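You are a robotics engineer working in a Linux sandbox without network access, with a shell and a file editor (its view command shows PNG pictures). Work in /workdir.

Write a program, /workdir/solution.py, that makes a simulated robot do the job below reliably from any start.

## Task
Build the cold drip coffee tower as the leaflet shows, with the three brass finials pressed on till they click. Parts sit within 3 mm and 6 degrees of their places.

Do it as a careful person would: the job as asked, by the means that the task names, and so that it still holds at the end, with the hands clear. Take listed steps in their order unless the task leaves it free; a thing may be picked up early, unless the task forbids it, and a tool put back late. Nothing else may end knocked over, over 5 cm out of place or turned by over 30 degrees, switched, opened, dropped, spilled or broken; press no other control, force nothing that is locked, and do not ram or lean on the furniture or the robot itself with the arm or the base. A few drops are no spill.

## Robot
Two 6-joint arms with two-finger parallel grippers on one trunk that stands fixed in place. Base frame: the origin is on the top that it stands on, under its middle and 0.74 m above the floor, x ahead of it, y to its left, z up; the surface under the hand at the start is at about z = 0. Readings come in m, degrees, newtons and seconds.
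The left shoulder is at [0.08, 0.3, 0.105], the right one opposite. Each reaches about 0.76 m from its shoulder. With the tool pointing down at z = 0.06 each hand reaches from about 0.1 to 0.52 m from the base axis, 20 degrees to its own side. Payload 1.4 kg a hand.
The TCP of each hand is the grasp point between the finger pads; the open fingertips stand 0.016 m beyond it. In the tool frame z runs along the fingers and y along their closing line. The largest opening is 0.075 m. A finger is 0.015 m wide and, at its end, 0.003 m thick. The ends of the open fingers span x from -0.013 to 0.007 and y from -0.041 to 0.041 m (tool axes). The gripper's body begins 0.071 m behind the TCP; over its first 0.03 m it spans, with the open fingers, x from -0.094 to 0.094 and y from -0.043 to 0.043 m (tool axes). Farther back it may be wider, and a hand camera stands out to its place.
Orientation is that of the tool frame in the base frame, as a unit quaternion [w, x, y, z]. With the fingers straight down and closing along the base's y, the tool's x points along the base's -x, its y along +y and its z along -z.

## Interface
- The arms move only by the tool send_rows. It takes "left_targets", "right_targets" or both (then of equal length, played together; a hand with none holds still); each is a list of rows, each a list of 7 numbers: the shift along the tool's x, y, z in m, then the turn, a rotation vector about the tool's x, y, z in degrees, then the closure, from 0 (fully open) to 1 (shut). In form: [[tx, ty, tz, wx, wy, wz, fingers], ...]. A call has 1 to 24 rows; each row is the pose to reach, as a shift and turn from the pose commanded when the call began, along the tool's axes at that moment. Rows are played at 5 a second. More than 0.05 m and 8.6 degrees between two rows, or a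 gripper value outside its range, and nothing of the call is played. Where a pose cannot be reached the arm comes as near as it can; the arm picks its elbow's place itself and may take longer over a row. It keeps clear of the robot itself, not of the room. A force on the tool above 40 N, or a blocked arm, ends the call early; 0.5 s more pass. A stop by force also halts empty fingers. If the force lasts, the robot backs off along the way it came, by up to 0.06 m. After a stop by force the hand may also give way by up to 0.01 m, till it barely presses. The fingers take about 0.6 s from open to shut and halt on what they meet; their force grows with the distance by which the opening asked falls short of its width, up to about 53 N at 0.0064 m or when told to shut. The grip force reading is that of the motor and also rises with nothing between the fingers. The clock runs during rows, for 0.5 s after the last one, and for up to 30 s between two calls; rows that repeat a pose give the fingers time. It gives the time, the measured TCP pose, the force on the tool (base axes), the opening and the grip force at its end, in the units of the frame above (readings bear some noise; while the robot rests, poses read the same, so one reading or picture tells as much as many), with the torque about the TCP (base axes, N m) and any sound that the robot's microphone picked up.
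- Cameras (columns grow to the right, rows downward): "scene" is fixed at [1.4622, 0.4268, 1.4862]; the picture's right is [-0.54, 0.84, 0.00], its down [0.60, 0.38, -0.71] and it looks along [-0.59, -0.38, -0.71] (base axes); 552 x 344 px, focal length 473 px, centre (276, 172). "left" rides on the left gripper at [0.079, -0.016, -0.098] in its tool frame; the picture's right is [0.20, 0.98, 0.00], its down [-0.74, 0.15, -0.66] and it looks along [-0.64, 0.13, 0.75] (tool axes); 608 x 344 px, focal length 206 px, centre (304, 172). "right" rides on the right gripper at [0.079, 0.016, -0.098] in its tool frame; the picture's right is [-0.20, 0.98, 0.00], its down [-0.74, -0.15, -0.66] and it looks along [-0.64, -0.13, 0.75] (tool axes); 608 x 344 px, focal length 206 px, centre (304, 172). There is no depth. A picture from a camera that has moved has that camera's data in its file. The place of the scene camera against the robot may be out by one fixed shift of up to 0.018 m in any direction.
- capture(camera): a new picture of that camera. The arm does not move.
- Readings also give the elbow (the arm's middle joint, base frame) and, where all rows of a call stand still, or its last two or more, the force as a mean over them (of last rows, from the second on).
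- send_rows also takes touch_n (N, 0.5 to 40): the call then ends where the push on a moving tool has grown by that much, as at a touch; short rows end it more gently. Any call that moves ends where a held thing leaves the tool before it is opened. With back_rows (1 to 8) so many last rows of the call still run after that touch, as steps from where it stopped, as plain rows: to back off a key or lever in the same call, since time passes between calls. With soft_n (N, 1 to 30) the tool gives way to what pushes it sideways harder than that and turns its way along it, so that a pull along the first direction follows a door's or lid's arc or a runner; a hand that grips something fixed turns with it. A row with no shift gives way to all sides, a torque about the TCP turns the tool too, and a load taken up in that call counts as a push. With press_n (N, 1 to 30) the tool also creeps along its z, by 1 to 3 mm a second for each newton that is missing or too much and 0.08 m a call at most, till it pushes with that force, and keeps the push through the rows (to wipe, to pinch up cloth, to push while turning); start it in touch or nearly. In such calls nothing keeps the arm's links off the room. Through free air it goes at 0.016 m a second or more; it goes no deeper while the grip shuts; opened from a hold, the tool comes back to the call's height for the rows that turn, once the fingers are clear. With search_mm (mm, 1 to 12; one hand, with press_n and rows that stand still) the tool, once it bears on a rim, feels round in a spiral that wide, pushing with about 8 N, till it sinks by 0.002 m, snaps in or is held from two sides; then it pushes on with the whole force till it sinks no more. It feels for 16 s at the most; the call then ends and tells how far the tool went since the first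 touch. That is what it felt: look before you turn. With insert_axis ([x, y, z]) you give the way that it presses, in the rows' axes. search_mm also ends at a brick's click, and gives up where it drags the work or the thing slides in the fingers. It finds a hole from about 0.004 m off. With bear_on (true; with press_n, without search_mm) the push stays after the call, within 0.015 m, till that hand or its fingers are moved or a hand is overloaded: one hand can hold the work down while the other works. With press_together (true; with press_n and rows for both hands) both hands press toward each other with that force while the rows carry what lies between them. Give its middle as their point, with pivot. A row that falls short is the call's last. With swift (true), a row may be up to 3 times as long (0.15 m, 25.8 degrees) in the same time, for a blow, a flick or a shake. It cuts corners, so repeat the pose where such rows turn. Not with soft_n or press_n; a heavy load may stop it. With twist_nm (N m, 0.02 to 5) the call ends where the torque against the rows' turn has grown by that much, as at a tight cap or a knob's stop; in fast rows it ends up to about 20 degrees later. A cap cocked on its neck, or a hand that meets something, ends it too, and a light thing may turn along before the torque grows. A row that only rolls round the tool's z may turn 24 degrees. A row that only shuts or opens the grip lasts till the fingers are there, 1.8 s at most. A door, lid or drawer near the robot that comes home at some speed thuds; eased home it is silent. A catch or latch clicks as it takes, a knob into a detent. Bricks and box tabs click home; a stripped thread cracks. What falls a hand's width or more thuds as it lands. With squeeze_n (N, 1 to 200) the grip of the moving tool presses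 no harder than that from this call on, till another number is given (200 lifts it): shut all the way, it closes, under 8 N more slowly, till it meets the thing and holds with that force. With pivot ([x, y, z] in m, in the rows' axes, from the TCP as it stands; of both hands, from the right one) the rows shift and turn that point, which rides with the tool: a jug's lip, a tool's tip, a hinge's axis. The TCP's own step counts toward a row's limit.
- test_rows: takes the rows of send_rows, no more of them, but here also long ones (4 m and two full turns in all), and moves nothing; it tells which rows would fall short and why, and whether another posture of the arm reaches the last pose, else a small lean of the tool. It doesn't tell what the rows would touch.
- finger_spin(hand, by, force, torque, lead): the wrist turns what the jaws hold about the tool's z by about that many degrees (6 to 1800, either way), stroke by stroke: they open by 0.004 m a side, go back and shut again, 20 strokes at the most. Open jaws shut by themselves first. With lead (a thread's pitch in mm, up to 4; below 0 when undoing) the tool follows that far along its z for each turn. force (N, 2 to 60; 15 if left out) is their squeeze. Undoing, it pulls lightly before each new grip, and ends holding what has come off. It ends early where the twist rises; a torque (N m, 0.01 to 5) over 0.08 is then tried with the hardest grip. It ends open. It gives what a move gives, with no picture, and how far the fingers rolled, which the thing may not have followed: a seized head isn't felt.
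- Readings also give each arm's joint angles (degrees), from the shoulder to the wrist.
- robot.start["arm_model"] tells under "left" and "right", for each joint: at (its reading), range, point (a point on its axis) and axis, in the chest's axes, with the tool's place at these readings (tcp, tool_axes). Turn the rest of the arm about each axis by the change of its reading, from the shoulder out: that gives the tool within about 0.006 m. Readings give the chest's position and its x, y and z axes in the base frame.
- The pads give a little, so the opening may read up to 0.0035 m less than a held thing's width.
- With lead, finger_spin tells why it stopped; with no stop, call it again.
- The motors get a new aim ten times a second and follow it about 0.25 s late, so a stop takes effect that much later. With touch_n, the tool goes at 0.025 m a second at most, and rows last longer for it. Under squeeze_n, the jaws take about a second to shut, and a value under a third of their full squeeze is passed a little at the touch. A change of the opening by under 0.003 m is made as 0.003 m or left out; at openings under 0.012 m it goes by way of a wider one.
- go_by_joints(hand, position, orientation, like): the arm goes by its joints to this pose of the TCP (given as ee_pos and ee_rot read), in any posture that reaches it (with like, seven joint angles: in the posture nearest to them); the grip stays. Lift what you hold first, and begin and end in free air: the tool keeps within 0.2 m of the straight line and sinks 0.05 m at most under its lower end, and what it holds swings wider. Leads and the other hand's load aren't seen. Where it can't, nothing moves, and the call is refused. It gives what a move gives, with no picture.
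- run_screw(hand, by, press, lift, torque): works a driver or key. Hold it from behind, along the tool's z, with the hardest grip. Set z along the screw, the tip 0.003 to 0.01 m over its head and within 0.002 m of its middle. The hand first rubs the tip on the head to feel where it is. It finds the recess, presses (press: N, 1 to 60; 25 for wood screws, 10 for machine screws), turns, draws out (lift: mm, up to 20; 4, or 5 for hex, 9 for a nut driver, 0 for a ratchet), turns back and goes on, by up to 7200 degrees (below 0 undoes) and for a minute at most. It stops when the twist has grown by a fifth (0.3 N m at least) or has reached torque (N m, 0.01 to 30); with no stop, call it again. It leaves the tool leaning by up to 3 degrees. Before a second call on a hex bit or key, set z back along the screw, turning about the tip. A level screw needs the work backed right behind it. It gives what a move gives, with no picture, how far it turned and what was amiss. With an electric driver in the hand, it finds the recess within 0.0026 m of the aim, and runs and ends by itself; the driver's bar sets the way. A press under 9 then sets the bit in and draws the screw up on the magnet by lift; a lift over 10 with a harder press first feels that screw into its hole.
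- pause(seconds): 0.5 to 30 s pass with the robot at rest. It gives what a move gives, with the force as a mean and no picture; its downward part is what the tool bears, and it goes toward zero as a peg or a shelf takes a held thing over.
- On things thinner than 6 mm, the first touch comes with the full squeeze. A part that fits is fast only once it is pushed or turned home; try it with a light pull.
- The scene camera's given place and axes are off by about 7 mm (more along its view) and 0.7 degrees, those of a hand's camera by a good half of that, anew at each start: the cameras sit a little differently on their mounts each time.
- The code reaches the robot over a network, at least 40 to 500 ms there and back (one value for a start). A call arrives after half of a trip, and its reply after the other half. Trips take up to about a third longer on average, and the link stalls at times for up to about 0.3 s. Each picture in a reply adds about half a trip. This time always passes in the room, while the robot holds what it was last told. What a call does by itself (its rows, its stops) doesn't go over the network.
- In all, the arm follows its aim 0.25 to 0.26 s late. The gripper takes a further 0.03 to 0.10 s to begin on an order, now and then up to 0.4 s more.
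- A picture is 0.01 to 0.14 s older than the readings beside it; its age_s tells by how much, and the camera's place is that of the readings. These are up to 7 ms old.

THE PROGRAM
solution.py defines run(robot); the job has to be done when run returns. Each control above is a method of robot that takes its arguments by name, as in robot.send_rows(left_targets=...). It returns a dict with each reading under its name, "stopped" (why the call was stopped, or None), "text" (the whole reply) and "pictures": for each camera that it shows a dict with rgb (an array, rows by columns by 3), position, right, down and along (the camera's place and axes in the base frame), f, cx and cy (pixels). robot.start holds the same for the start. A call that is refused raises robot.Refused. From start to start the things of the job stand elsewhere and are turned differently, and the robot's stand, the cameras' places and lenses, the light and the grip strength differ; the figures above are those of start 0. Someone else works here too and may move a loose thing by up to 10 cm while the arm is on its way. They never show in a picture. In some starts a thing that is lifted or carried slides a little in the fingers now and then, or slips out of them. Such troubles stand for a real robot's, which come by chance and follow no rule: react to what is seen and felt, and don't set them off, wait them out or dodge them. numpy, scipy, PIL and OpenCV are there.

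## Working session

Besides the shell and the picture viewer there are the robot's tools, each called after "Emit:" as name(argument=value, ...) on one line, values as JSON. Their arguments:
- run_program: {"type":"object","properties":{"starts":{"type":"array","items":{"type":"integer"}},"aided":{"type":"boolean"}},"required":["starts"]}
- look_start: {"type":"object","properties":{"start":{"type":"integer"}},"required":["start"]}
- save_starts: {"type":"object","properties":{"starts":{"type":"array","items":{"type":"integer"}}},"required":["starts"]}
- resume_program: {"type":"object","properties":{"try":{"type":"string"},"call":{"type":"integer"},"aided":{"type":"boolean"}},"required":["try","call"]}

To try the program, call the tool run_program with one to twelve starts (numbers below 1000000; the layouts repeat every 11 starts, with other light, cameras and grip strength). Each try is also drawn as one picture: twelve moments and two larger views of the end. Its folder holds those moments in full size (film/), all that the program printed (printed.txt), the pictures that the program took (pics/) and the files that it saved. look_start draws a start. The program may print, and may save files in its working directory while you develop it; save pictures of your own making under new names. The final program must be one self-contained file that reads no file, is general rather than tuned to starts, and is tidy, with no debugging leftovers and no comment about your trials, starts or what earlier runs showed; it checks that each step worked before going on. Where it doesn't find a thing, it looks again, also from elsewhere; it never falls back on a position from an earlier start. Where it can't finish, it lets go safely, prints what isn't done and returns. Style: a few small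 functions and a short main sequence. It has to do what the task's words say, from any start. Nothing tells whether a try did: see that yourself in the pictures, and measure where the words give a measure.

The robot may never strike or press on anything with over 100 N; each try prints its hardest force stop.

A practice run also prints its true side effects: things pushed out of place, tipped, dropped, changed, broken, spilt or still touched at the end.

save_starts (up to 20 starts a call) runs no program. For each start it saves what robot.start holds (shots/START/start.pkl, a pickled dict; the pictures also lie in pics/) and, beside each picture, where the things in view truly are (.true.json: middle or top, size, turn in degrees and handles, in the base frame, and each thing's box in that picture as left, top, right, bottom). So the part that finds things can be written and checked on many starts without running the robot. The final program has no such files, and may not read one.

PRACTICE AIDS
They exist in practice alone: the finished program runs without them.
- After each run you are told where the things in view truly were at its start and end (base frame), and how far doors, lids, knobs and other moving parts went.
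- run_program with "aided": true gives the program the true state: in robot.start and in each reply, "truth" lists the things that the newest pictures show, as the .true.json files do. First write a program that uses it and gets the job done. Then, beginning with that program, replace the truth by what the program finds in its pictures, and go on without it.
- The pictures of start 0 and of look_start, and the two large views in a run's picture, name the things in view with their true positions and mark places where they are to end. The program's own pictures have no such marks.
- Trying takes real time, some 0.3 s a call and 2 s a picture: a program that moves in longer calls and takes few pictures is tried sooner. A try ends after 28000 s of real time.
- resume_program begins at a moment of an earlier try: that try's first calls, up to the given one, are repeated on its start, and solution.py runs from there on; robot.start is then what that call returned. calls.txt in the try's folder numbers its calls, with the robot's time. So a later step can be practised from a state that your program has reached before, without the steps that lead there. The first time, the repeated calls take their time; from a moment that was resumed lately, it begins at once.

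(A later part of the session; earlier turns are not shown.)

View /workdir/v/a.png

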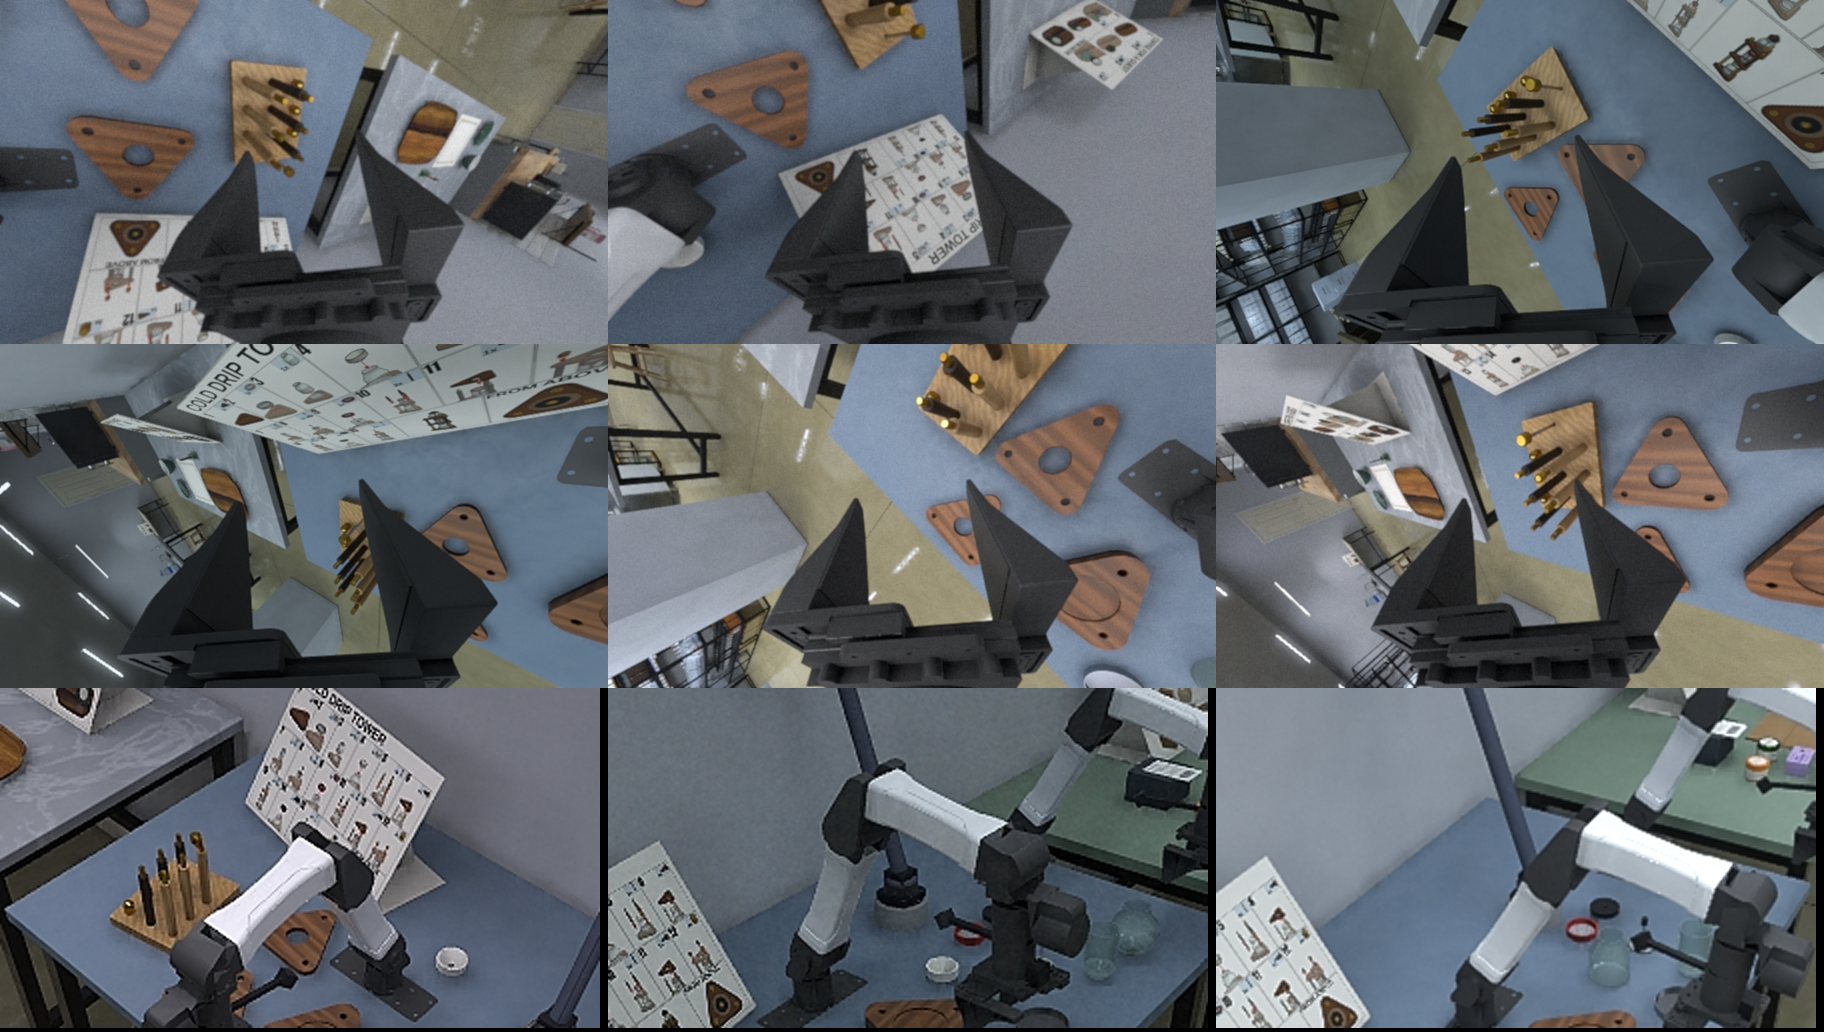

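```bash
cd /workdir && wc -l src/* dev/* && cat src/p1*.py src/p2*.py
```

```text
  136 src/p1_frames.py
  162 src/p2_shapes.py
  142 src/p3_belief.py
  205 src/p4_vision.py
  161 src/p5_scene.py
   76 src/p6_motion.py
   15 dev/a1.py
   26 dev/a10.py
   21 dev/a11.py
   15 dev/a12.py
   23 dev/a13.py
   13 dev/a14.py
   47 dev/a2.py
   31 dev/a3.py
   47 dev/a4.py
   12 dev/a5.py
   25 dev/a6.py
   21 dev/a7.py
   27 dev/a8.py
   11 dev/a9.py
   89 dev/base0.py
   12 dev/e1.py
   26 dev/e2.py
   32 dev/e3.py
   16 dev/e4.py
   27 dev/e5.py
   13 dev/e6.py
   17 dev/fake.py
   20 dev/kin.py
   58 dev/lib.py
    2 dev/mk.sh
   14 dev/mont.py
   15 dev/s1.py
   10 dev/t1.py
   16 dev/t2.py
   60 dev/t3.py
   11 dev/t4.py
    8 dev/t5.py
    7 dev/t6.py
    4 dev/t7.py
   37 dev/t8.py
   18 dev/t9.py
   71 dev/vis0.py
   50 dev/wrap.py
 1849 total
"""Builds the cold drip coffee tower with the right hand while the left hand's camera looks on.

The parts are known by their shapes. Their outlines are fitted to the hand cameras' pictures, and one
Kalman filter keeps the places of all parts together with the errors of the arms and cameras.
Lengths are in metres and angles in degrees unless a name or comment says otherwise.
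"""
import collections
import functools
import itertools

import cv2
import numpy as np
from numpy.linalg import inv, norm
from scipy.spatial import ConvexHull
from scipy.spatial.transform import Rotation

MM = 0.001
RANDOM = np.random.default_rng(0)


class Trouble(Exception):
    """A step did not work."""


# ---------------------------------------------------------------- frames

def shift(x=0.0, y=0.0, z=0.0):
    """Shifted frame, or a stack of them."""
    frame = np.zeros(np.shape(x + y + z) + (4, 4)) + np.eye(4)
    frame[..., 0, 3], frame[..., 1, 3], frame[..., 2, 3] = x, y, z
    return frame


def turn(axis, angle):
    """Frame, or stack of frames, turned about 'x', 'y' or 'z'."""
    i, j = {'x': (1, 2), 'y': (2, 0), 'z': (0, 1)}[axis]
    frame = np.zeros(np.shape(angle) + (4, 4)) + np.eye(4)
    frame[..., i, i] = frame[..., j, j] = np.cos(np.radians(angle))
    frame[..., j, i] = np.sin(np.radians(angle))
    frame[..., i, j] = -frame[..., j, i]
    return frame


def from_twist(twist):
    """Frame of a shift and a rotation vector in radians."""
    frame = shift(*twist[:3])
    frame[:3, :3] = cv2.Rodrigues(np.array(twist[3:], float))[0]
    return frame


def to_twist(frame):
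    return np.r_[frame[:3, 3], Rotation.from_matrix(frame[:3, :3]).as_rotvec()]


def adjoint(frame):
    """Takes a small twist about a frame to the same twist about the origin."""
    matrix = np.kron(np.eye(2), frame[:3, :3])
    matrix[:3, 3:] = np.cross(frame[:3, 3], frame[:3, :3].T).T
    return matrix


def carry(frame, points):
    return points @ np.swapaxes(frame[..., :3, :3], -1, -2) + frame[..., None, :3, 3]


def unit(vectors):
    return vectors / (norm(vectors, axis=-1, keepdims=True) + 1e-12)


def lean(frame):
    """Angle between a frame's z axis and the vertical."""
    return np.degrees(np.arccos(np.clip(frame[2, 2], -1, 1)))


def spread(across, up, tilt, spin):
    """Standard deviations of a twist, from millimetres and degrees."""
    return np.r_[across * MM, across * MM, up * MM, np.radians([tilt, tilt, spin])]


def pointing(heading, tilt):
    """Tool tilted from straight down toward a heading, jaws level and the camera on the low side."""
    return turn('z', heading) @ turn('y', 180 - tilt)


# ---------------------------------------------------------------- kinematics

JOINTS = [('z', shift(0.06, -0.3, 0.105)), ('y', shift(x=0.02)), ('y', shift(z=0.264)),
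          ('y', shift(-0.06, 0, 0.245)), ('x', shift(z=0.074)), ('y', shift())]
FLANGE = turn('x', -90) @ shift(0.044, 0, 0.1664)
LIMITS = np.array([[-148, -88, 2, -88, 12, -118], [173, 118, 175, 88, 168, 118]])
STIFFNESS = np.radians([80, 80, 80, 10, 10, 10])  # N m per degree
MIRROR = {'right': np.eye(4), 'left': np.diag([1.0, -1, 1, 1])}


def forward(hand, joints):
    """Frames of the six links and of the tool, for one posture or a stack of them."""
    frames = [np.eye(4)]
    for (axis, offset), angle in zip(JOINTS, np.asarray(joints).T):
        frames.append(frames[-1] @ offset @ turn(axis, angle))
    return [MIRROR[hand] @ frame @ MIRROR[hand] for frame in frames[1:] + [frames[-1] @ FLANGE]]


def inverse(hand, tool):
    """Elbow-up joint angles for a tool frame or a stack of them; NaN where there are none."""
    wrist = inv(JOINTS[0][1]) @ MIRROR[hand] @ tool @ MIRROR[hand] @ inv(FLANGE)
    heading = np.degrees(np.arctan2(wrist[..., 1, 3], wrist[..., 0, 3]))
    wrist = turn('z', -heading) @ wrist
    pitch = (np.arctan2(wrist[..., 0, 1], wrist[..., 2, 1]) + np.pi / 2) % (2 * np.pi) - np.pi / 2
    out = wrist[..., 0, 3] - 0.02 - 0.074 * np.sin(pitch)
    up = wrist[..., 2, 3] - 0.074 * np.cos(pitch)
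    upper, fore = 0.264, np.hypot(0.06, 0.245)
    cosine = (out ** 2 + up ** 2 - upper ** 2 - fore ** 2) / (2 * upper * fore)
    bend = np.arccos(np.where(abs(cosine) < 0.98, cosine, np.nan))
    shoulder = np.arctan2(out, up) - np.arctan2(fore * np.sin(bend), upper + fore * np.cos(bend))
    elbow = bend + np.arctan2(0.06, 0.245)
    return np.degrees(np.stack([np.radians(heading), shoulder, elbow, pitch - shoulder - elbow,
                                np.arccos(np.clip(wrist[..., 1, 1], -1, 1)),
                                np.arctan2(wrist[..., 1, 0], -wrist[..., 1, 2])], -1))


def joint_twists(hand, frames):
    """The twist about the origin that one radian of each joint gives the tool, as columns."""
    axes = np.array([frame[:3, 'xyz'.index(axis)] * (1 if axis == 'y' else MIRROR[hand][1, 1])
                     for (axis, _), frame in zip(JOINTS, frames)])
    return np.c_[np.cross([frame[:3, 3] for frame in frames[:6]], axes), axes].T


def gravity_torques(hand, joints):
    frames = forward(hand, joints)
    twists, at = joint_twists(hand, frames), [frame[:3, 3] for frame in frames]
    masses = [(2, 1.4, (at[1] + at[2]) / 2), (3, 1.0, (at[2] + at[3]) / 2), (4, 0.85, at[4]),
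              (6, 0.8, (frames[6] @ [-0.04, 0, -0.1, 1])[:3])]
    return sum((np.arange(6) < moved_by) * (np.array([0, 0, -1, -y, x, 0]) @ twists) * 9.81 * mass
               for moved_by, mass, (x, y, _) in masses)


# ---------------------------------------------------------------- shapes

class Piece:
    """A convex solid of one material."""

    def __init__(self, material, points):
        hull = ConvexHull(points)
        self.material, self.facets, self.corners = material, hull.equations, points[hull.vertices]
        self.planes = self.facets[np.unique(self.facets.round(6), axis=0, return_index=True)[1]]
        self.triangles = points[hull.simplices]
        self.middle = (points.min(0) + points.max(0)) / 2
        self.radius = norm(points - self.middle, axis=1).max()
        self.thickness = (-(self.corners @ self.planes[:, :3].T + self.planes[:, 3]).min(0)).min()
        facet, corner = np.nonzero(hull.neighbors > np.arange(len(self.facets))[:, None])
        self.sides = np.stack([facet, hull.neighbors[facet, corner]])
        self.ends = np.stack([points[hull.simplices[facet, (corner + k) % 3]] for k in (1, 2)])

    def outline(self, eye):
        """Ends of the edges that bound the piece as seen from the eye, and a point inside each."""
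        facing = self.facets @ np.r_[eye, 1] > 0
        start, end = self.ends[:, facing[self.sides[0]] != facing[self.sides[1]]]
        return start, end, self.corners.mean(0) + 0 * start

    def entry(self, eye, rays):
        """How far along each unit ray the piece is met; infinity where it is missed."""
        depth = np.full(len(rays), np.inf)
        along = rays @ (self.middle - eye)
        near = (along > -self.radius) & (norm(self.middle - eye) ** 2 - along ** 2 < self.radius ** 2)
        if near.any():
            rate = rays[near] @ self.planes[:, :3].T + 1e-12
            cut = -(self.planes @ np.r_[eye, 1]) / rate
            enter, leave = np.where(rate < 0, cut, 0).max(1), np.where(rate > 0, cut, np.inf).min(1)
            depth[near] = np.where((0 < enter) & (enter < leave), enter, np.inf)
        return depth

    def scatter(self, count):
        return (RANDOM.dirichlet(np.ones(3), (len(self.triangles), count // len(self.triangles) + 1))
                @ self.triangles).reshape(-1, 3)

    def distance(self, points):
        """Never more than the distance of each point from the piece; below zero inside."""
        return (points @ self.planes[:, :3].T + self.planes[:, 3]).max(-1)


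class Rim:
    """The edge of a round hole in a top face, with the material outside it."""

    def __init__(self, material, radius, z, x=0.0, y=0.0, thickness=0.006):
        self.material, self.thickness, self.middle = material, thickness, np.array([x, y, z])
        self.corners = ring(radius, z) + [x, y, 0]

    def outline(self, eye):
        start = self.corners if unit(eye - self.middle)[2] > 0.25 else self.corners[:0]
        return start, np.roll(start, 1, 0), 2 * start - self.middle


class Shape:
    """Convex pieces, the rims of their holes, and dots all over their surface."""

    def __init__(self, pieces, rims=(), spacing=0.008):
        self.pieces, self.rims = pieces, list(rims)
        self.corners = np.concatenate([piece.corners for piece in pieces])
        self.low, self.high = self.corners.min(0), self.corners.max(0)
        self.middle = (self.low + self.high) / 2
        self.radius = norm(self.corners - self.middle, axis=1).max()
        shares = np.linspace(0, 1, 30)[:, None, None]
        dots = [self.corners] + [(piece.ends[0] + shares * (piece.ends[1] - piece.ends[0])).reshape(-1, 3)
                                 for piece in pieces]
        dots = np.concatenate(dots + [piece.scatter(3000) for piece in pieces])
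        self.dots = dots[np.unique((dots - self.low) // spacing, axis=0, return_index=True)[1]]

    def box_distance(self, points):
        return norm(np.maximum(abs(points - self.middle) - (self.high - self.low) / 2, 0), axis=-1)

    def distance(self, points):
        """Never more than the distance of each point from the shape; rough beyond 0.03, below zero inside."""
        distance = self.box_distance(points)
        near = distance < 0.03
        if near.any():
            exact = np.min([piece.distance(points[near]) for piece in self.pieces], axis=0)
            distance[near] = np.where(distance[near] > 0, np.maximum(exact, distance[near]), exact)
        return distance


def ring(radius, z, sides=32):
    angles = np.arange(sides) * 2 * np.pi / sides
    return np.c_[radius * np.cos(angles), radius * np.sin(angles), np.full(sides, z)]


def lathe(material, *profile):
    """A turned piece from (radius, height) pairs in millimetres."""
    sides = 32 if max(radius for radius, _ in profile) > 12 else 20
    return Piece(material, np.concatenate([ring(radius, z, sides) for radius, z in profile]) * MM)


def block(material, *boxes):
    """The hull of boxes, each given as ranges of x, y and z in millimetres."""
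    return Piece(material, np.array([c for box in boxes for c in itertools.product(*box)], float) * MM)


def plate(corner, thickness, middle):
    """A rounded triangle with a hole in each corner and a wide one in the middle."""
    arcs = [hole @ turn('z', angle) @ shift(x=corner) for hole in HOLES for angle in range(-60, 61, 24)]
    points = np.array([[*arc[:2, 3], z] for arc in arcs for z in (0, thickness)])
    rims = [Rim('walnut', 0.0058, thickness, *hole[:2, 3]) for hole in HOLES]
    return Shape([Piece('walnut', points)], rims + [Rim('walnut', middle, thickness)])


@functools.lru_cache(maxsize=None)
def jaws(opening):
    """Both fingers in the tool's frame."""
    pieces = []
    for side in (-1, 1):
        tip, neck, shoulder, root = [(x, side * (opening / 2 / MM + np.array(y)), (z,)) for x, y, z in FINGER]
        pieces += [block('hand', tip, neck), block('hand', neck, shoulder, root)]
    return Shape(pieces, spacing=0.007)


def limb(*balls):
    """The hull of balls, each given as x, y, z and radius in millimetres."""
    sphere = unit(np.array([c for c in itertools.product((-1, 0, 1), repeat=3) if any(c)], float))
    return Piece('hand', np.concatenate([np.array(ball[:3]) + ball[3] * sphere for ball in balls]) * MM)


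FINGER = [((-4.3, 6.3), (0, 3), 16), ((-22.7, 6.1), (0, 6.3), -6.5), ((-53, 6.3), (4.3, 22.9), -47.5),
          ((-72.2, 5), (4.5, 24.5), -54.4)]
HOLES = [turn('z', angle) @ shift(x=0.067) for angle in (0, 120, 240)]
SHAPES = {
    'base': plate(0.028, 0.024, 0.042),
    'shelf': plate(0.0215, 0.012, 0.0205),
    'rack': Shape([block('oak', ((-99, 99), (-73, 73), (0, 22)))]),
    'drip dish': Shape([lathe('steel', (40.5, 0), (40.5, 16))]),
    'carafe': Shape([lathe('glass', (32, 0), (35, 4), (35, 52), (25, 72)), lathe('glass', (25, 72), (25, 88))]),
    'funnel': Shape([lathe('white', (20, 0), (20, 8)), lathe('white', (26, 8), (26, 24))]),
    'pale post': Shape([lathe('brass', (5, 0), (5, 14)), lathe('oak', (9, 14), (9, 139)),
                        lathe('brass', (5, 139), (5, 162), (3, 165))]),
    'coffee cylinder': Shape([lathe('glass', (19, 0), (19, 10)), lathe('glass', (19, 10), (28, 19), (28, 95))]),
    'filter': Shape([lathe('steel', (24.5, 0), (24.5, 3)), lathe('steel', (2.5, 3), (2.5, 50)),
                     lathe('black', (6.5, 50), (6.5, 62))]),
    'spreader': Shape([lathe('red', (23, 0), (23, 6)), lathe('red', (28, 6), (28, 19))]),
    'dark post': Shape([lathe('ebony', (9, 0), (9, 113)), lathe('brass', (5, 113), (5, 134), (3, 137))]),
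    'finial': Shape([lathe('brass', (10, 0), (10, 18), (6, 26), (1, 28))]),
    'globe': Shape([lathe('glass', (19, 0), (19, 10)),
                    lathe('glass', (19, 10), (33, 20), (41.5, 40), (41.5, 52), (35, 70), (26, 80)),
                    lathe('glass', (26, 80), (27, 98))]),
    'lid': Shape([lathe('black', (22, 0), (22, 6)), lathe('black', (27, 6), (27, 17))]),
    'needle': Shape([lathe('steel', (2, 0), (2, 106)), lathe('brass', (10, 106), (10, 122))]),
}
# The right arm's links, each with the number of the frame that it rides on.
LINKS = [
    (1, Shape([limb((0, 0, 0, 50), (0, 0, 264, 50))], spacing=0.025)),
    (2, Shape([limb((0, 0, 0, 46), (-60, 0, 50, 40)), limb((-60, 0, 50, 40), (-60, 0, 245, 44))], spacing=0.02)),
    (3, Shape([limb((0, 0, 0, 44), (-60, 0, 74, 44)), limb((-60, 0, 74, 40), (0, 0, 74, 40))], spacing=0.02)),
    (6, Shape([block('hand', ((-92, 4), (-62, 62), (-88, -56))), limb((-44, 0, -100, 34), (-44, 0, -170, 34))],
              spacing=0.012)),
    (6, Shape([limb((87, 18, -107, 21)), limb((87, 18, -112, 9), (-15, 0, -125, 12))], spacing=0.01)),
]
POLE = Shape([lathe('hand', (52, 0), (52, 65)), lathe('hand', (24, 65), (24, 900))], spacing=0.1)
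STAND = Shape([block('hand', ((22, 102), (-402, -198), (0, 8))), limb((60, -300, 0, 52), (60, -300, 100, 56))],
              spacing=0.1)
```

```bash
cd /workdir && cat src/p3*.py src/p4*.py
```

```text
# ---------------------------------------------------------------- what is believed

class Belief:
    """Mean and covariance of everything that is estimated. As a parent of things it stands for the room."""

    def __init__(self, size=250):
        self.mean, self.cov, self.used = np.zeros(size), np.zeros((size, size)), 0
        self.pose, self.jacobian = np.eye(4), np.zeros((6, size))

    def claim(self, sigma):
        slot = slice(self.used, self.used + len(sigma))
        self.used = slot.stop
        self.forget(slot, sigma)
        return slot

    def forget(self, slot, sigma, keep=0.0):
        """Keeps a share of the entries' values and lets them relax toward the given spread."""
        keep = keep + np.zeros(len(sigma))
        self.mean[slot] *= keep
        self.cov[slot] *= keep[:, None]
        self.cov[:, slot] *= keep
        self.loosen(slot, sigma * np.sqrt(1 - keep ** 2))

    def loosen(self, slot, sigma):
        self.cov[slot, slot] += np.diag(np.square(sigma))


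class Thing:
    """A rigid thing that rides on its parent, off by an estimated twist. It has no parent until it is found."""

    def __init__(self, belief, kind):
        self.belief, self.kind, self.shape = belief, kind, SHAPES.get(kind)
        self.slot, self.parent = belief.claim(np.zeros(6)), None

    def put(self, parent, pose, sigma, pivot=None):
        """Starts the estimate afresh. The spread is taken about the pivot, an upright frame by default."""
        pivot = shift(*pose[:3, 3]) if pivot is None else pivot
        self.parent, self.pivot, self.rest = parent, inv(parent.pose) @ pivot, inv(pivot) @ pose
        self.belief.forget(self.slot, sigma)

    def loosen(self, sigma):
        self.belief.loosen(self.slot, sigma)

    @property
    def anchor(self):
        return self.parent.pose @ self.pivot @ from_twist(self.belief.mean[self.slot])

    @property
    def pose(self):
        return self.anchor @ self.rest

    @property
    def jacobian(self):
        """The thing's twist about the origin for a change in each entry of the belief."""
        jacobian, axes = self.parent.jacobian.copy(), self.parent.pose @ self.pivot
        axes[:3, 3] = self.anchor[:3, 3]
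        jacobian[:, self.slot] = adjoint(axes)
        return jacobian


class Arm:
    """An arm whose joints truly stand off their readings, by a fixed part, a sag and some play."""
    OFFSET = np.array([0, -0.5, 1.0, 2.5, 0, 0])
    FIXED = np.r_[0.6, 0.8, 1.5, 1.5, 0.8, 1.0,  0, 0.1, 0.2, 0.5, 1.0, 0.1,  0, 0.3, 0, 0.1, 0.5, 0.3]
    PLAY = np.array([0.25, 0.25, 0.2, 0.25, 0.4, 0.4])
    MOUNT = shift(0.079, 0.016, -0.098) @ turn('z', 101.54) @ turn('x', -41.03)

    def __init__(self, belief, hand, reply):
        self.belief, self.hand, self.joints, self.cached = belief, hand, None, (None, None)
        self.errors = belief.claim(np.r_[self.FIXED, self.PLAY])
        self.stand = belief.claim(spread(6, 5, 0.15, 0))
        self.lens = belief.claim([0.007, 1.0, 1.0])
        self.camera, self.fingers = Thing(belief, 'camera'), Thing(belief, 'fingers')
        self.read(reply)
        self.camera.put(self, self.pose @ MIRROR[hand] @ self.MOUNT @ np.diag([MIRROR[hand][1, 1], 1, 1, 1]),
                        spread(3.5, 3.5, 0.4, 0.4))
        self.fingers.put(self, self.pose, np.zeros(6))
        self.command, self.closure, self.way = self.joints, 0.0, np.zeros(6)
        self.table_colour, self.load = None, None

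    def read(self, reply):
        joints = np.array(reply[self.hand + '_joint angles'])[[0, 1, 3, 4, 5, 6]]
        if self.joints is not None:
            travel = abs(joints - self.joints)
            self.belief.forget(slice(self.errors.stop - 6, self.errors.stop), self.PLAY,
                               np.exp(-travel / 8 - 0.06 * (travel.max() > 0.15)))
        self.joints, self.opening = joints, reply[self.hand + '_opening']
        self.terms, self.fingers.shape = self.error_terms(joints), jaws(round(self.opening, 4))

    def error_terms(self, joints):
        load = gravity_torques(self.hand, joints)
        return np.hstack([np.diag(term) for term in (np.ones(6), load, np.tanh(load / 0.1), np.ones(6))])

    def reading_for(self, joints):
        """What the joints will read when they truly stand at these angles."""
        terms = self.error_terms(joints - self.true_joints + self.joints)
        terms[:, -6:] *= np.exp(-abs(joints - self.true_joints) / 8)
        return joints - self.OFFSET - terms @ self.belief.mean[self.errors]

    @property
    def true_joints(self):
        return self.joints + self.OFFSET + self.terms @ self.belief.mean[self.errors]

    @property
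    def base(self):
        return shift(0.006, 0, -0.002) @ from_twist(self.belief.mean[self.stand])

    def frames(self, joints):
        base = self.base
        return [base @ frame for frame in forward(self.hand, joints)]

    def reach(self, tool):
        """True joint angles for a tool frame or a stack of them; NaN where there are none."""
        return inverse(self.hand, inv(self.base) @ tool)

    def headroom(self, joints):
        """How many degrees true postures keep from the joints' limits, and from the wrist's lock."""
        readings = joints - self.OFFSET - self.belief.mean[self.errors][:6]
        return np.nan_to_num(np.minimum(readings - LIMITS[0], LIMITS[1] - readings).min(-1), nan=-90)

    @property
    def links(self):
        key = np.r_[self.true_joints, self.belief.mean[self.stand]].tobytes()
        if key != self.cached[0]:
            self.cached = key, self.frames(self.true_joints)
        return self.cached[1]

    @property
    def pose(self):
        return self.links[-1]

    @property
    def jacobian(self):
        jacobian = self.belief.jacobian.copy()
        jacobian[:, self.errors] = np.radians(joint_twists(self.hand, self.links)) @ self.terms
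        jacobian[:, self.stand] = np.eye(6)
        return jacobian

    def bodies(self, frames):
        return [(shape, frames[number] @ MIRROR[self.hand]) for number, shape in LINKS]


# ---------------------------------------------------------------- seeing

# Mean and spread of log(red / green), log(blue / green) and log(brightness), each against the table's.
COLOURS = {
    'table': ((0, 0, 0), (0.04, 0.04, 0.35)),
    'walnut': ((0.45, -0.40, -0.3), (0.12, 0.15, 0.6)),
    'oak': ((0.30, -0.50, 0.0), (0.08, 0.16, 0.5)),
    'ebony': ((0.30, -0.25, -1.0), (0.13, 0.13, 0.5)),
    'brass': ((0.33, -0.95, -0.2), (0.12, 0.4, 0.6)),
    'red': ((1.0, -0.15, -0.5), (0.3, 0.15, 0.5)),
    'white': ((0.12, -0.15, 0.3), (0.06, 0.08, 0.4)),
    'steel': ((0.10, -0.07, 0.0), (0.07, 0.07, 0.6)),
    'black': ((0.12, -0.10, -0.95), (0.08, 0.08, 0.45)),
    'hand': ((0.12, -0.08, -1.2), (0.09, 0.09, 0.5)),
    'glass': ((-0.05, -0.10, 0.0), (0.07, 0.07, 0.35)),
}
MATERIALS = list(COLOURS)
SHADES, SHADE_SPREADS = np.array(list(COLOURS.values())).transpose(1, 0, 2)
GLASS = MATERIALS.index('glass')


def sample(image, pixels):
    """Interpolated values of an image at any array of (column, row) places."""
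    flat = pixels.reshape(-1, 2).astype(np.float32)
    grid = np.pad(flat, ((0, -len(flat) % 512 + 512), (0, 0))).reshape(-1, 512, 2)
    values = cv2.remap(image, grid, None, cv2.INTER_LINEAR, borderMode=cv2.BORDER_REPLICATE)
    return values.reshape(-1, 3)[:len(flat)].reshape(pixels.shape[:-1] + (3,))


def likeness(colour, material):
    return 1 / (1 + (np.square((colour - SHADES[material]) / SHADE_SPREADS[material]).sum(-1) / 6) ** 2)


def support(inner, outer, material):
    """From 0 to 1, how well two colours pass for a material's edge and whatever lies beyond it."""
    step = np.square((inner - outer) / [0.06, 0.06, 0.15]).sum(-1)
    tinted = (norm((outer - [-0.12, -0.17, 0])[..., :2], axis=-1) - norm((inner - [-0.12, -0.17, 0])[..., :2], axis=-1))
    step = np.where(material == GLASS, np.square(np.maximum(tinted, 0) / 0.02), step)
    return step / (1 + step) * np.where(material == GLASS, 1, likeness(inner, material))


class View:
    """A picture from a hand's camera; it holds as long as that arm has not moved."""

    def __init__(self, scene, arm, picture):
        self.scene, self.arm, self.belief, self.picture = scene, arm, scene.belief, picture
        self.rgb = cv2.GaussianBlur(picture['rgb'].astype(np.float32), (0, 0), 0.7)
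        self.size = np.array(self.rgb.shape[1::-1])
        if arm.table_colour is None:
            arm.table_colour = self.table_colour()
        logs = np.log((self.rgb + 8) / (arm.table_colour + 8)).astype(np.float32)
        self.colour = np.dstack([logs[..., 0] - logs[..., 1], logs[..., 2] - logs[..., 1], logs.mean(-1)])

    def table_colour(self):
        pixels, depth = self.project(np.mgrid[0.1:0.5:0.01, -0.6:0.4:0.01, 0:1].reshape(3, -1).T)
        rgb = sample(self.rgb, pixels[self.within(pixels, depth)])
        return np.median(rgb[(rgb[:, 2] > 1.08 * rgb[:, 0]) & (rgb[:, 2] > 70)], axis=0)

    @property
    def lens(self):
        zoom, *off = self.belief.mean[self.arm.lens]
        return self.picture['f'] * (1 + zoom), np.array([self.picture['cx'], self.picture['cy']]) - 0.5 + off

    def project(self, points):
        focal, centre = self.lens
        local = carry(inv(self.arm.camera.pose), points)
        return centre + focal * local[..., :2] / np.maximum(local[..., 2:], 1e-3), local[..., 2]

    def within(self, pixels, depth, border=4):
        return (depth > 0.02) & ((pixels > border) & (pixels < self.size - 1 - border)).all(-1)

    def hits(self, pixels, solids):
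        """For each piece that some pixel's ray meets: its owner, the piece and the distances."""
        (focal, centre), camera = self.lens, self.arm.camera.pose
        rays = unit(np.c_[(pixels - centre) / focal, np.ones(len(pixels))])
        for owner, shape, pose in solids:
            seen_from = inv(pose) @ camera
            eye, local = seen_from[:3, 3], rays @ seen_from[:3, :3].T
            if (local @ (shape.middle - eye)).max() ** 2 > norm(shape.middle - eye) ** 2 - shape.radius ** 2:
                for piece in shape.pieces:
                    yield owner, piece, piece.entry(eye, local)

    def contour(self, thing, spacing=3.5):
        """Points on the thing's visible outline: place, pixel, outward normal, material, room inside."""
        pose, camera, focal = thing.pose, self.arm.camera.pose, self.lens[0]
        eye, found = (inv(pose) @ camera)[:3, 3], []
        for number, part in enumerate(thing.shape.pieces + thing.shape.rims):
            start, end, inside = part.outline(eye)
            lengths = focal * norm(unit(start - eye) - unit(end - eye), axis=1)
            places = np.arange(spacing / 2, lengths.sum(), spacing)
            edge = np.searchsorted(lengths.cumsum(), places)
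            points = end[edge] + (start - end)[edge] * ((lengths.cumsum()[edge] - places) / lengths[edge])[:, None]
            normals = np.cross(start - eye, end - eye)[edge]
            normals *= np.sign((normals * (eye - inside[edge])).sum(1, keepdims=True))
            found.append(np.c_[points, normals, np.tile([MATERIALS.index(part.material), part.thickness, number],
                                                        (len(edge), 1))])
        found = np.concatenate(found)
        points = carry(pose, found[:, :3])
        pixels, depth = self.project(points)
        normals = unit((found[:, 3:6] @ pose[:3, :3].T @ camera[:3, :3])[:, :2])
        material, room = found[:, 6].astype(int), found[:, 7] * focal / np.maximum(depth, 0.02) / 2
        keep = self.within(pixels, depth)
        if keep.any():
            keep[keep] = self.unhidden(thing, found[keep, 8], material[keep], pixels[keep], normals[keep],
                                       norm(points[keep] - camera[:3, 3], axis=1))
        return points[keep], pixels[keep], normals[keep], material[keep], room[keep]

    def unhidden(self, thing, number, material, pixels, normals, distance):
        """Leaves out what is covered, and edges that have their own material beyond them."""
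        probes = np.concatenate([pixels + step * normals for step in (0, -3, 3)])
        keep, on_rim = np.ones(len(pixels), bool), number >= len(thing.shape.pieces)
        for owner, piece, depth in self.hits(probes, self.scene.solids()):
            at, inside, beyond = depth.reshape(3, -1)
            own = owner is thing and number == thing.shape.pieces.index(piece)
            blends = (material == MATERIALS.index(piece.material)) & ~on_rim & np.isfinite(beyond)
            covers = (at < distance - 0.0007) | (np.minimum(inside, beyond) < distance - 0.012)
            keep &= own | ~(blends | covers & (piece.material != 'glass' or (material == GLASS) & (owner is not thing)))
        return keep

    def unknowns(self, thing):
        """Independent ways, one standard deviation each, in which the belief may be wrong about this sight."""
        apart = adjoint(inv(thing.anchor)) @ (thing.jacobian - self.arm.camera.jacobian)
        effect = np.r_[apart * np.r_[1, 1, 1, 0.1, 0.1, 0.1][:, None], np.eye(len(self.belief.mean))[self.arm.lens] * MM]
        variance, axes = np.linalg.eigh(effect @ self.belief.cov @ effect.T)
        keep = variance > 1e-13
        return self.belief.cov @ effect.T @ axes[:, keep] / np.sqrt(variance[keep])

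    def motion(self, thing, points, ways):
        """How far each point's pixel moves for each of the ways."""
        camera, focal = self.arm.camera.pose, self.lens[0]
        twists = adjoint(inv(camera)) @ (thing.jacobian - self.arm.camera.jacobian) @ ways
        local = carry(inv(camera), points)
        speed = twists[:3] + np.cross(twists[3:].T, local[:, None]).transpose(0, 2, 1)
        slope, lens = (local[:, :2] / local[:, 2:])[..., None], ways[self.arm.lens]
        return focal * ((speed[:, :2] - slope * speed[:, 2:]) / local[:, 2:, None] + slope * lens[0]) + lens[1:]

    def backing(self, pixels, normals, material, room, reach):
        inner = sample(self.colour, pixels - np.clip(room, 0.5, reach)[:, None] * normals)
        return support(inner, sample(self.colour, pixels + reach * normals), material)

    def rough_fit(self, thing, ways):
        """Searches the ways by random trials of shrinking spread for the best backed outline."""
        points, pixels, normals, material, room = self.contour(thing)
        pick = RANDOM.permutation(len(points))[:110]
        motion = self.motion(thing, points[pick], ways)
        variance, axes = np.linalg.eigh(np.einsum('nik,nil->kl', motion, motion) / len(pick))
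        scale, axes = np.sqrt(variance[variance > 0.4]), axes[:, variance > 0.4]
        if not len(scale):
            return np.zeros(ways.shape[1])
        count = int(np.clip(60 * np.prod(1 + scale / 2), 150, 5000))
        trials = RANDOM.normal(size=(count, len(scale))) * RANDOM.uniform(0.5, 1.7, (count, 1))
        for reach in [np.clip(scale.max() * share, 2, 6) for share in (0.5, 0.35, 0.2)] + [2, 1.5]:
            moved = pixels[pick] + (motion @ axes @ trials.T).transpose(2, 0, 1)
            backing = self.backing(moved, normals[pick], material[pick], room[pick], reach).mean(1)
            best = trials[np.argsort(np.square(trials).sum(1) / 2 - backing * min(len(points), 150) * 0.7)[:25]]
            jitter = RANDOM.normal(size=(300, len(scale))) * np.minimum(reach * 0.35 / scale, 0.5)
            trials = np.r_[best, np.tile(best, (12, 1)) + jitter]
        return axes @ best[0]

    def edges(self, pixels, normals, material, room, reach):
        """Offset of the likeliest edge along each normal, to a fraction of a pixel, and its backing."""
        steps = np.arange(-reach, reach + 0.01, 0.5)
        line = pixels + steps[:, None, None] * normals
        backing = self.backing(line, normals, material, room, 2)
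        contrast = sample(self.rgb, line - np.clip(room, 0.5, 2)[:, None] * normals) - sample(self.rgb, line + 2 * normals)
        slope = ((sample(self.rgb, line - normals / 2) - sample(self.rgb, line + normals / 2)) * unit(contrast)).sum(-1)
        best = (backing * np.sqrt(np.maximum(slope, 0)) * np.exp(-0.3 * (steps[:, None] / reach) ** 2)).argmax(0)
        each, near = np.arange(len(best)), np.arange(-1.5, 1.51, 0.25)
        line = pixels + (steps[best] + near[:, None])[..., None] * normals
        slope = ((sample(self.rgb, line - normals / 2) - sample(self.rgb, line + normals / 2))
                 * contrast[best, each]).sum(-1)
        slope = np.maximum(slope - 0.5 * slope.max(0), 0) + 1e-9
        return steps[best] + near @ slope / slope.sum(0), backing[best, each]

    def fit(self, thing, need=0.45, learn=True):
        """Fits the thing's outline and returns the share of it that was found, or None if it is out of sight.

        The belief takes the result only if that share is as high as needed.
        """
        if len(self.contour(thing)[0]) < 10:
            return None
        belief, prior, ways = self.belief, self.belief.mean.copy(), self.unknowns(thing)
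        state, share = np.r_[self.rough_fit(thing, ways), 0], 0.0
        for reach, width in ((3, 1.2), (2, 0.7), (1.5, 0.5)):
            belief.mean = prior + ways @ state[:-1]
            points, pixels, normals, material, room = self.contour(thing)
            if len(points) < 10:
                belief.mean = prior
                return 0.0
            offset, backing = self.edges(pixels, normals, material, room, reach)
            rows = np.c_[np.einsum('ni,nik->nk', normals, self.motion(thing, points, ways)), np.full(len(points), 0.25)]
            wanted = offset + rows[:, :-1] @ state[:-1]
            for _ in range(4):
                miss = wanted - rows @ state
                weight = backing ** 2 / (1 + (miss / width) ** 2) / (0.35 ** 2 * (1 + len(points) / 30))
                certainty = np.eye(len(state)) + rows.T @ (rows * weight[:, None])
                state = np.linalg.solve(certainty, rows.T @ (weight * wanted))
            share = np.mean((abs(wanted - rows @ state) < 0.8) & (backing > 0.35))
        belief.mean = prior
        if share >= need and learn:
            belief.mean = prior + ways @ state[:-1]
            belief.cov -= ways @ (np.eye(len(state)) - inv(certainty))[:-1, :-1] @ ways.T
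        return share
```

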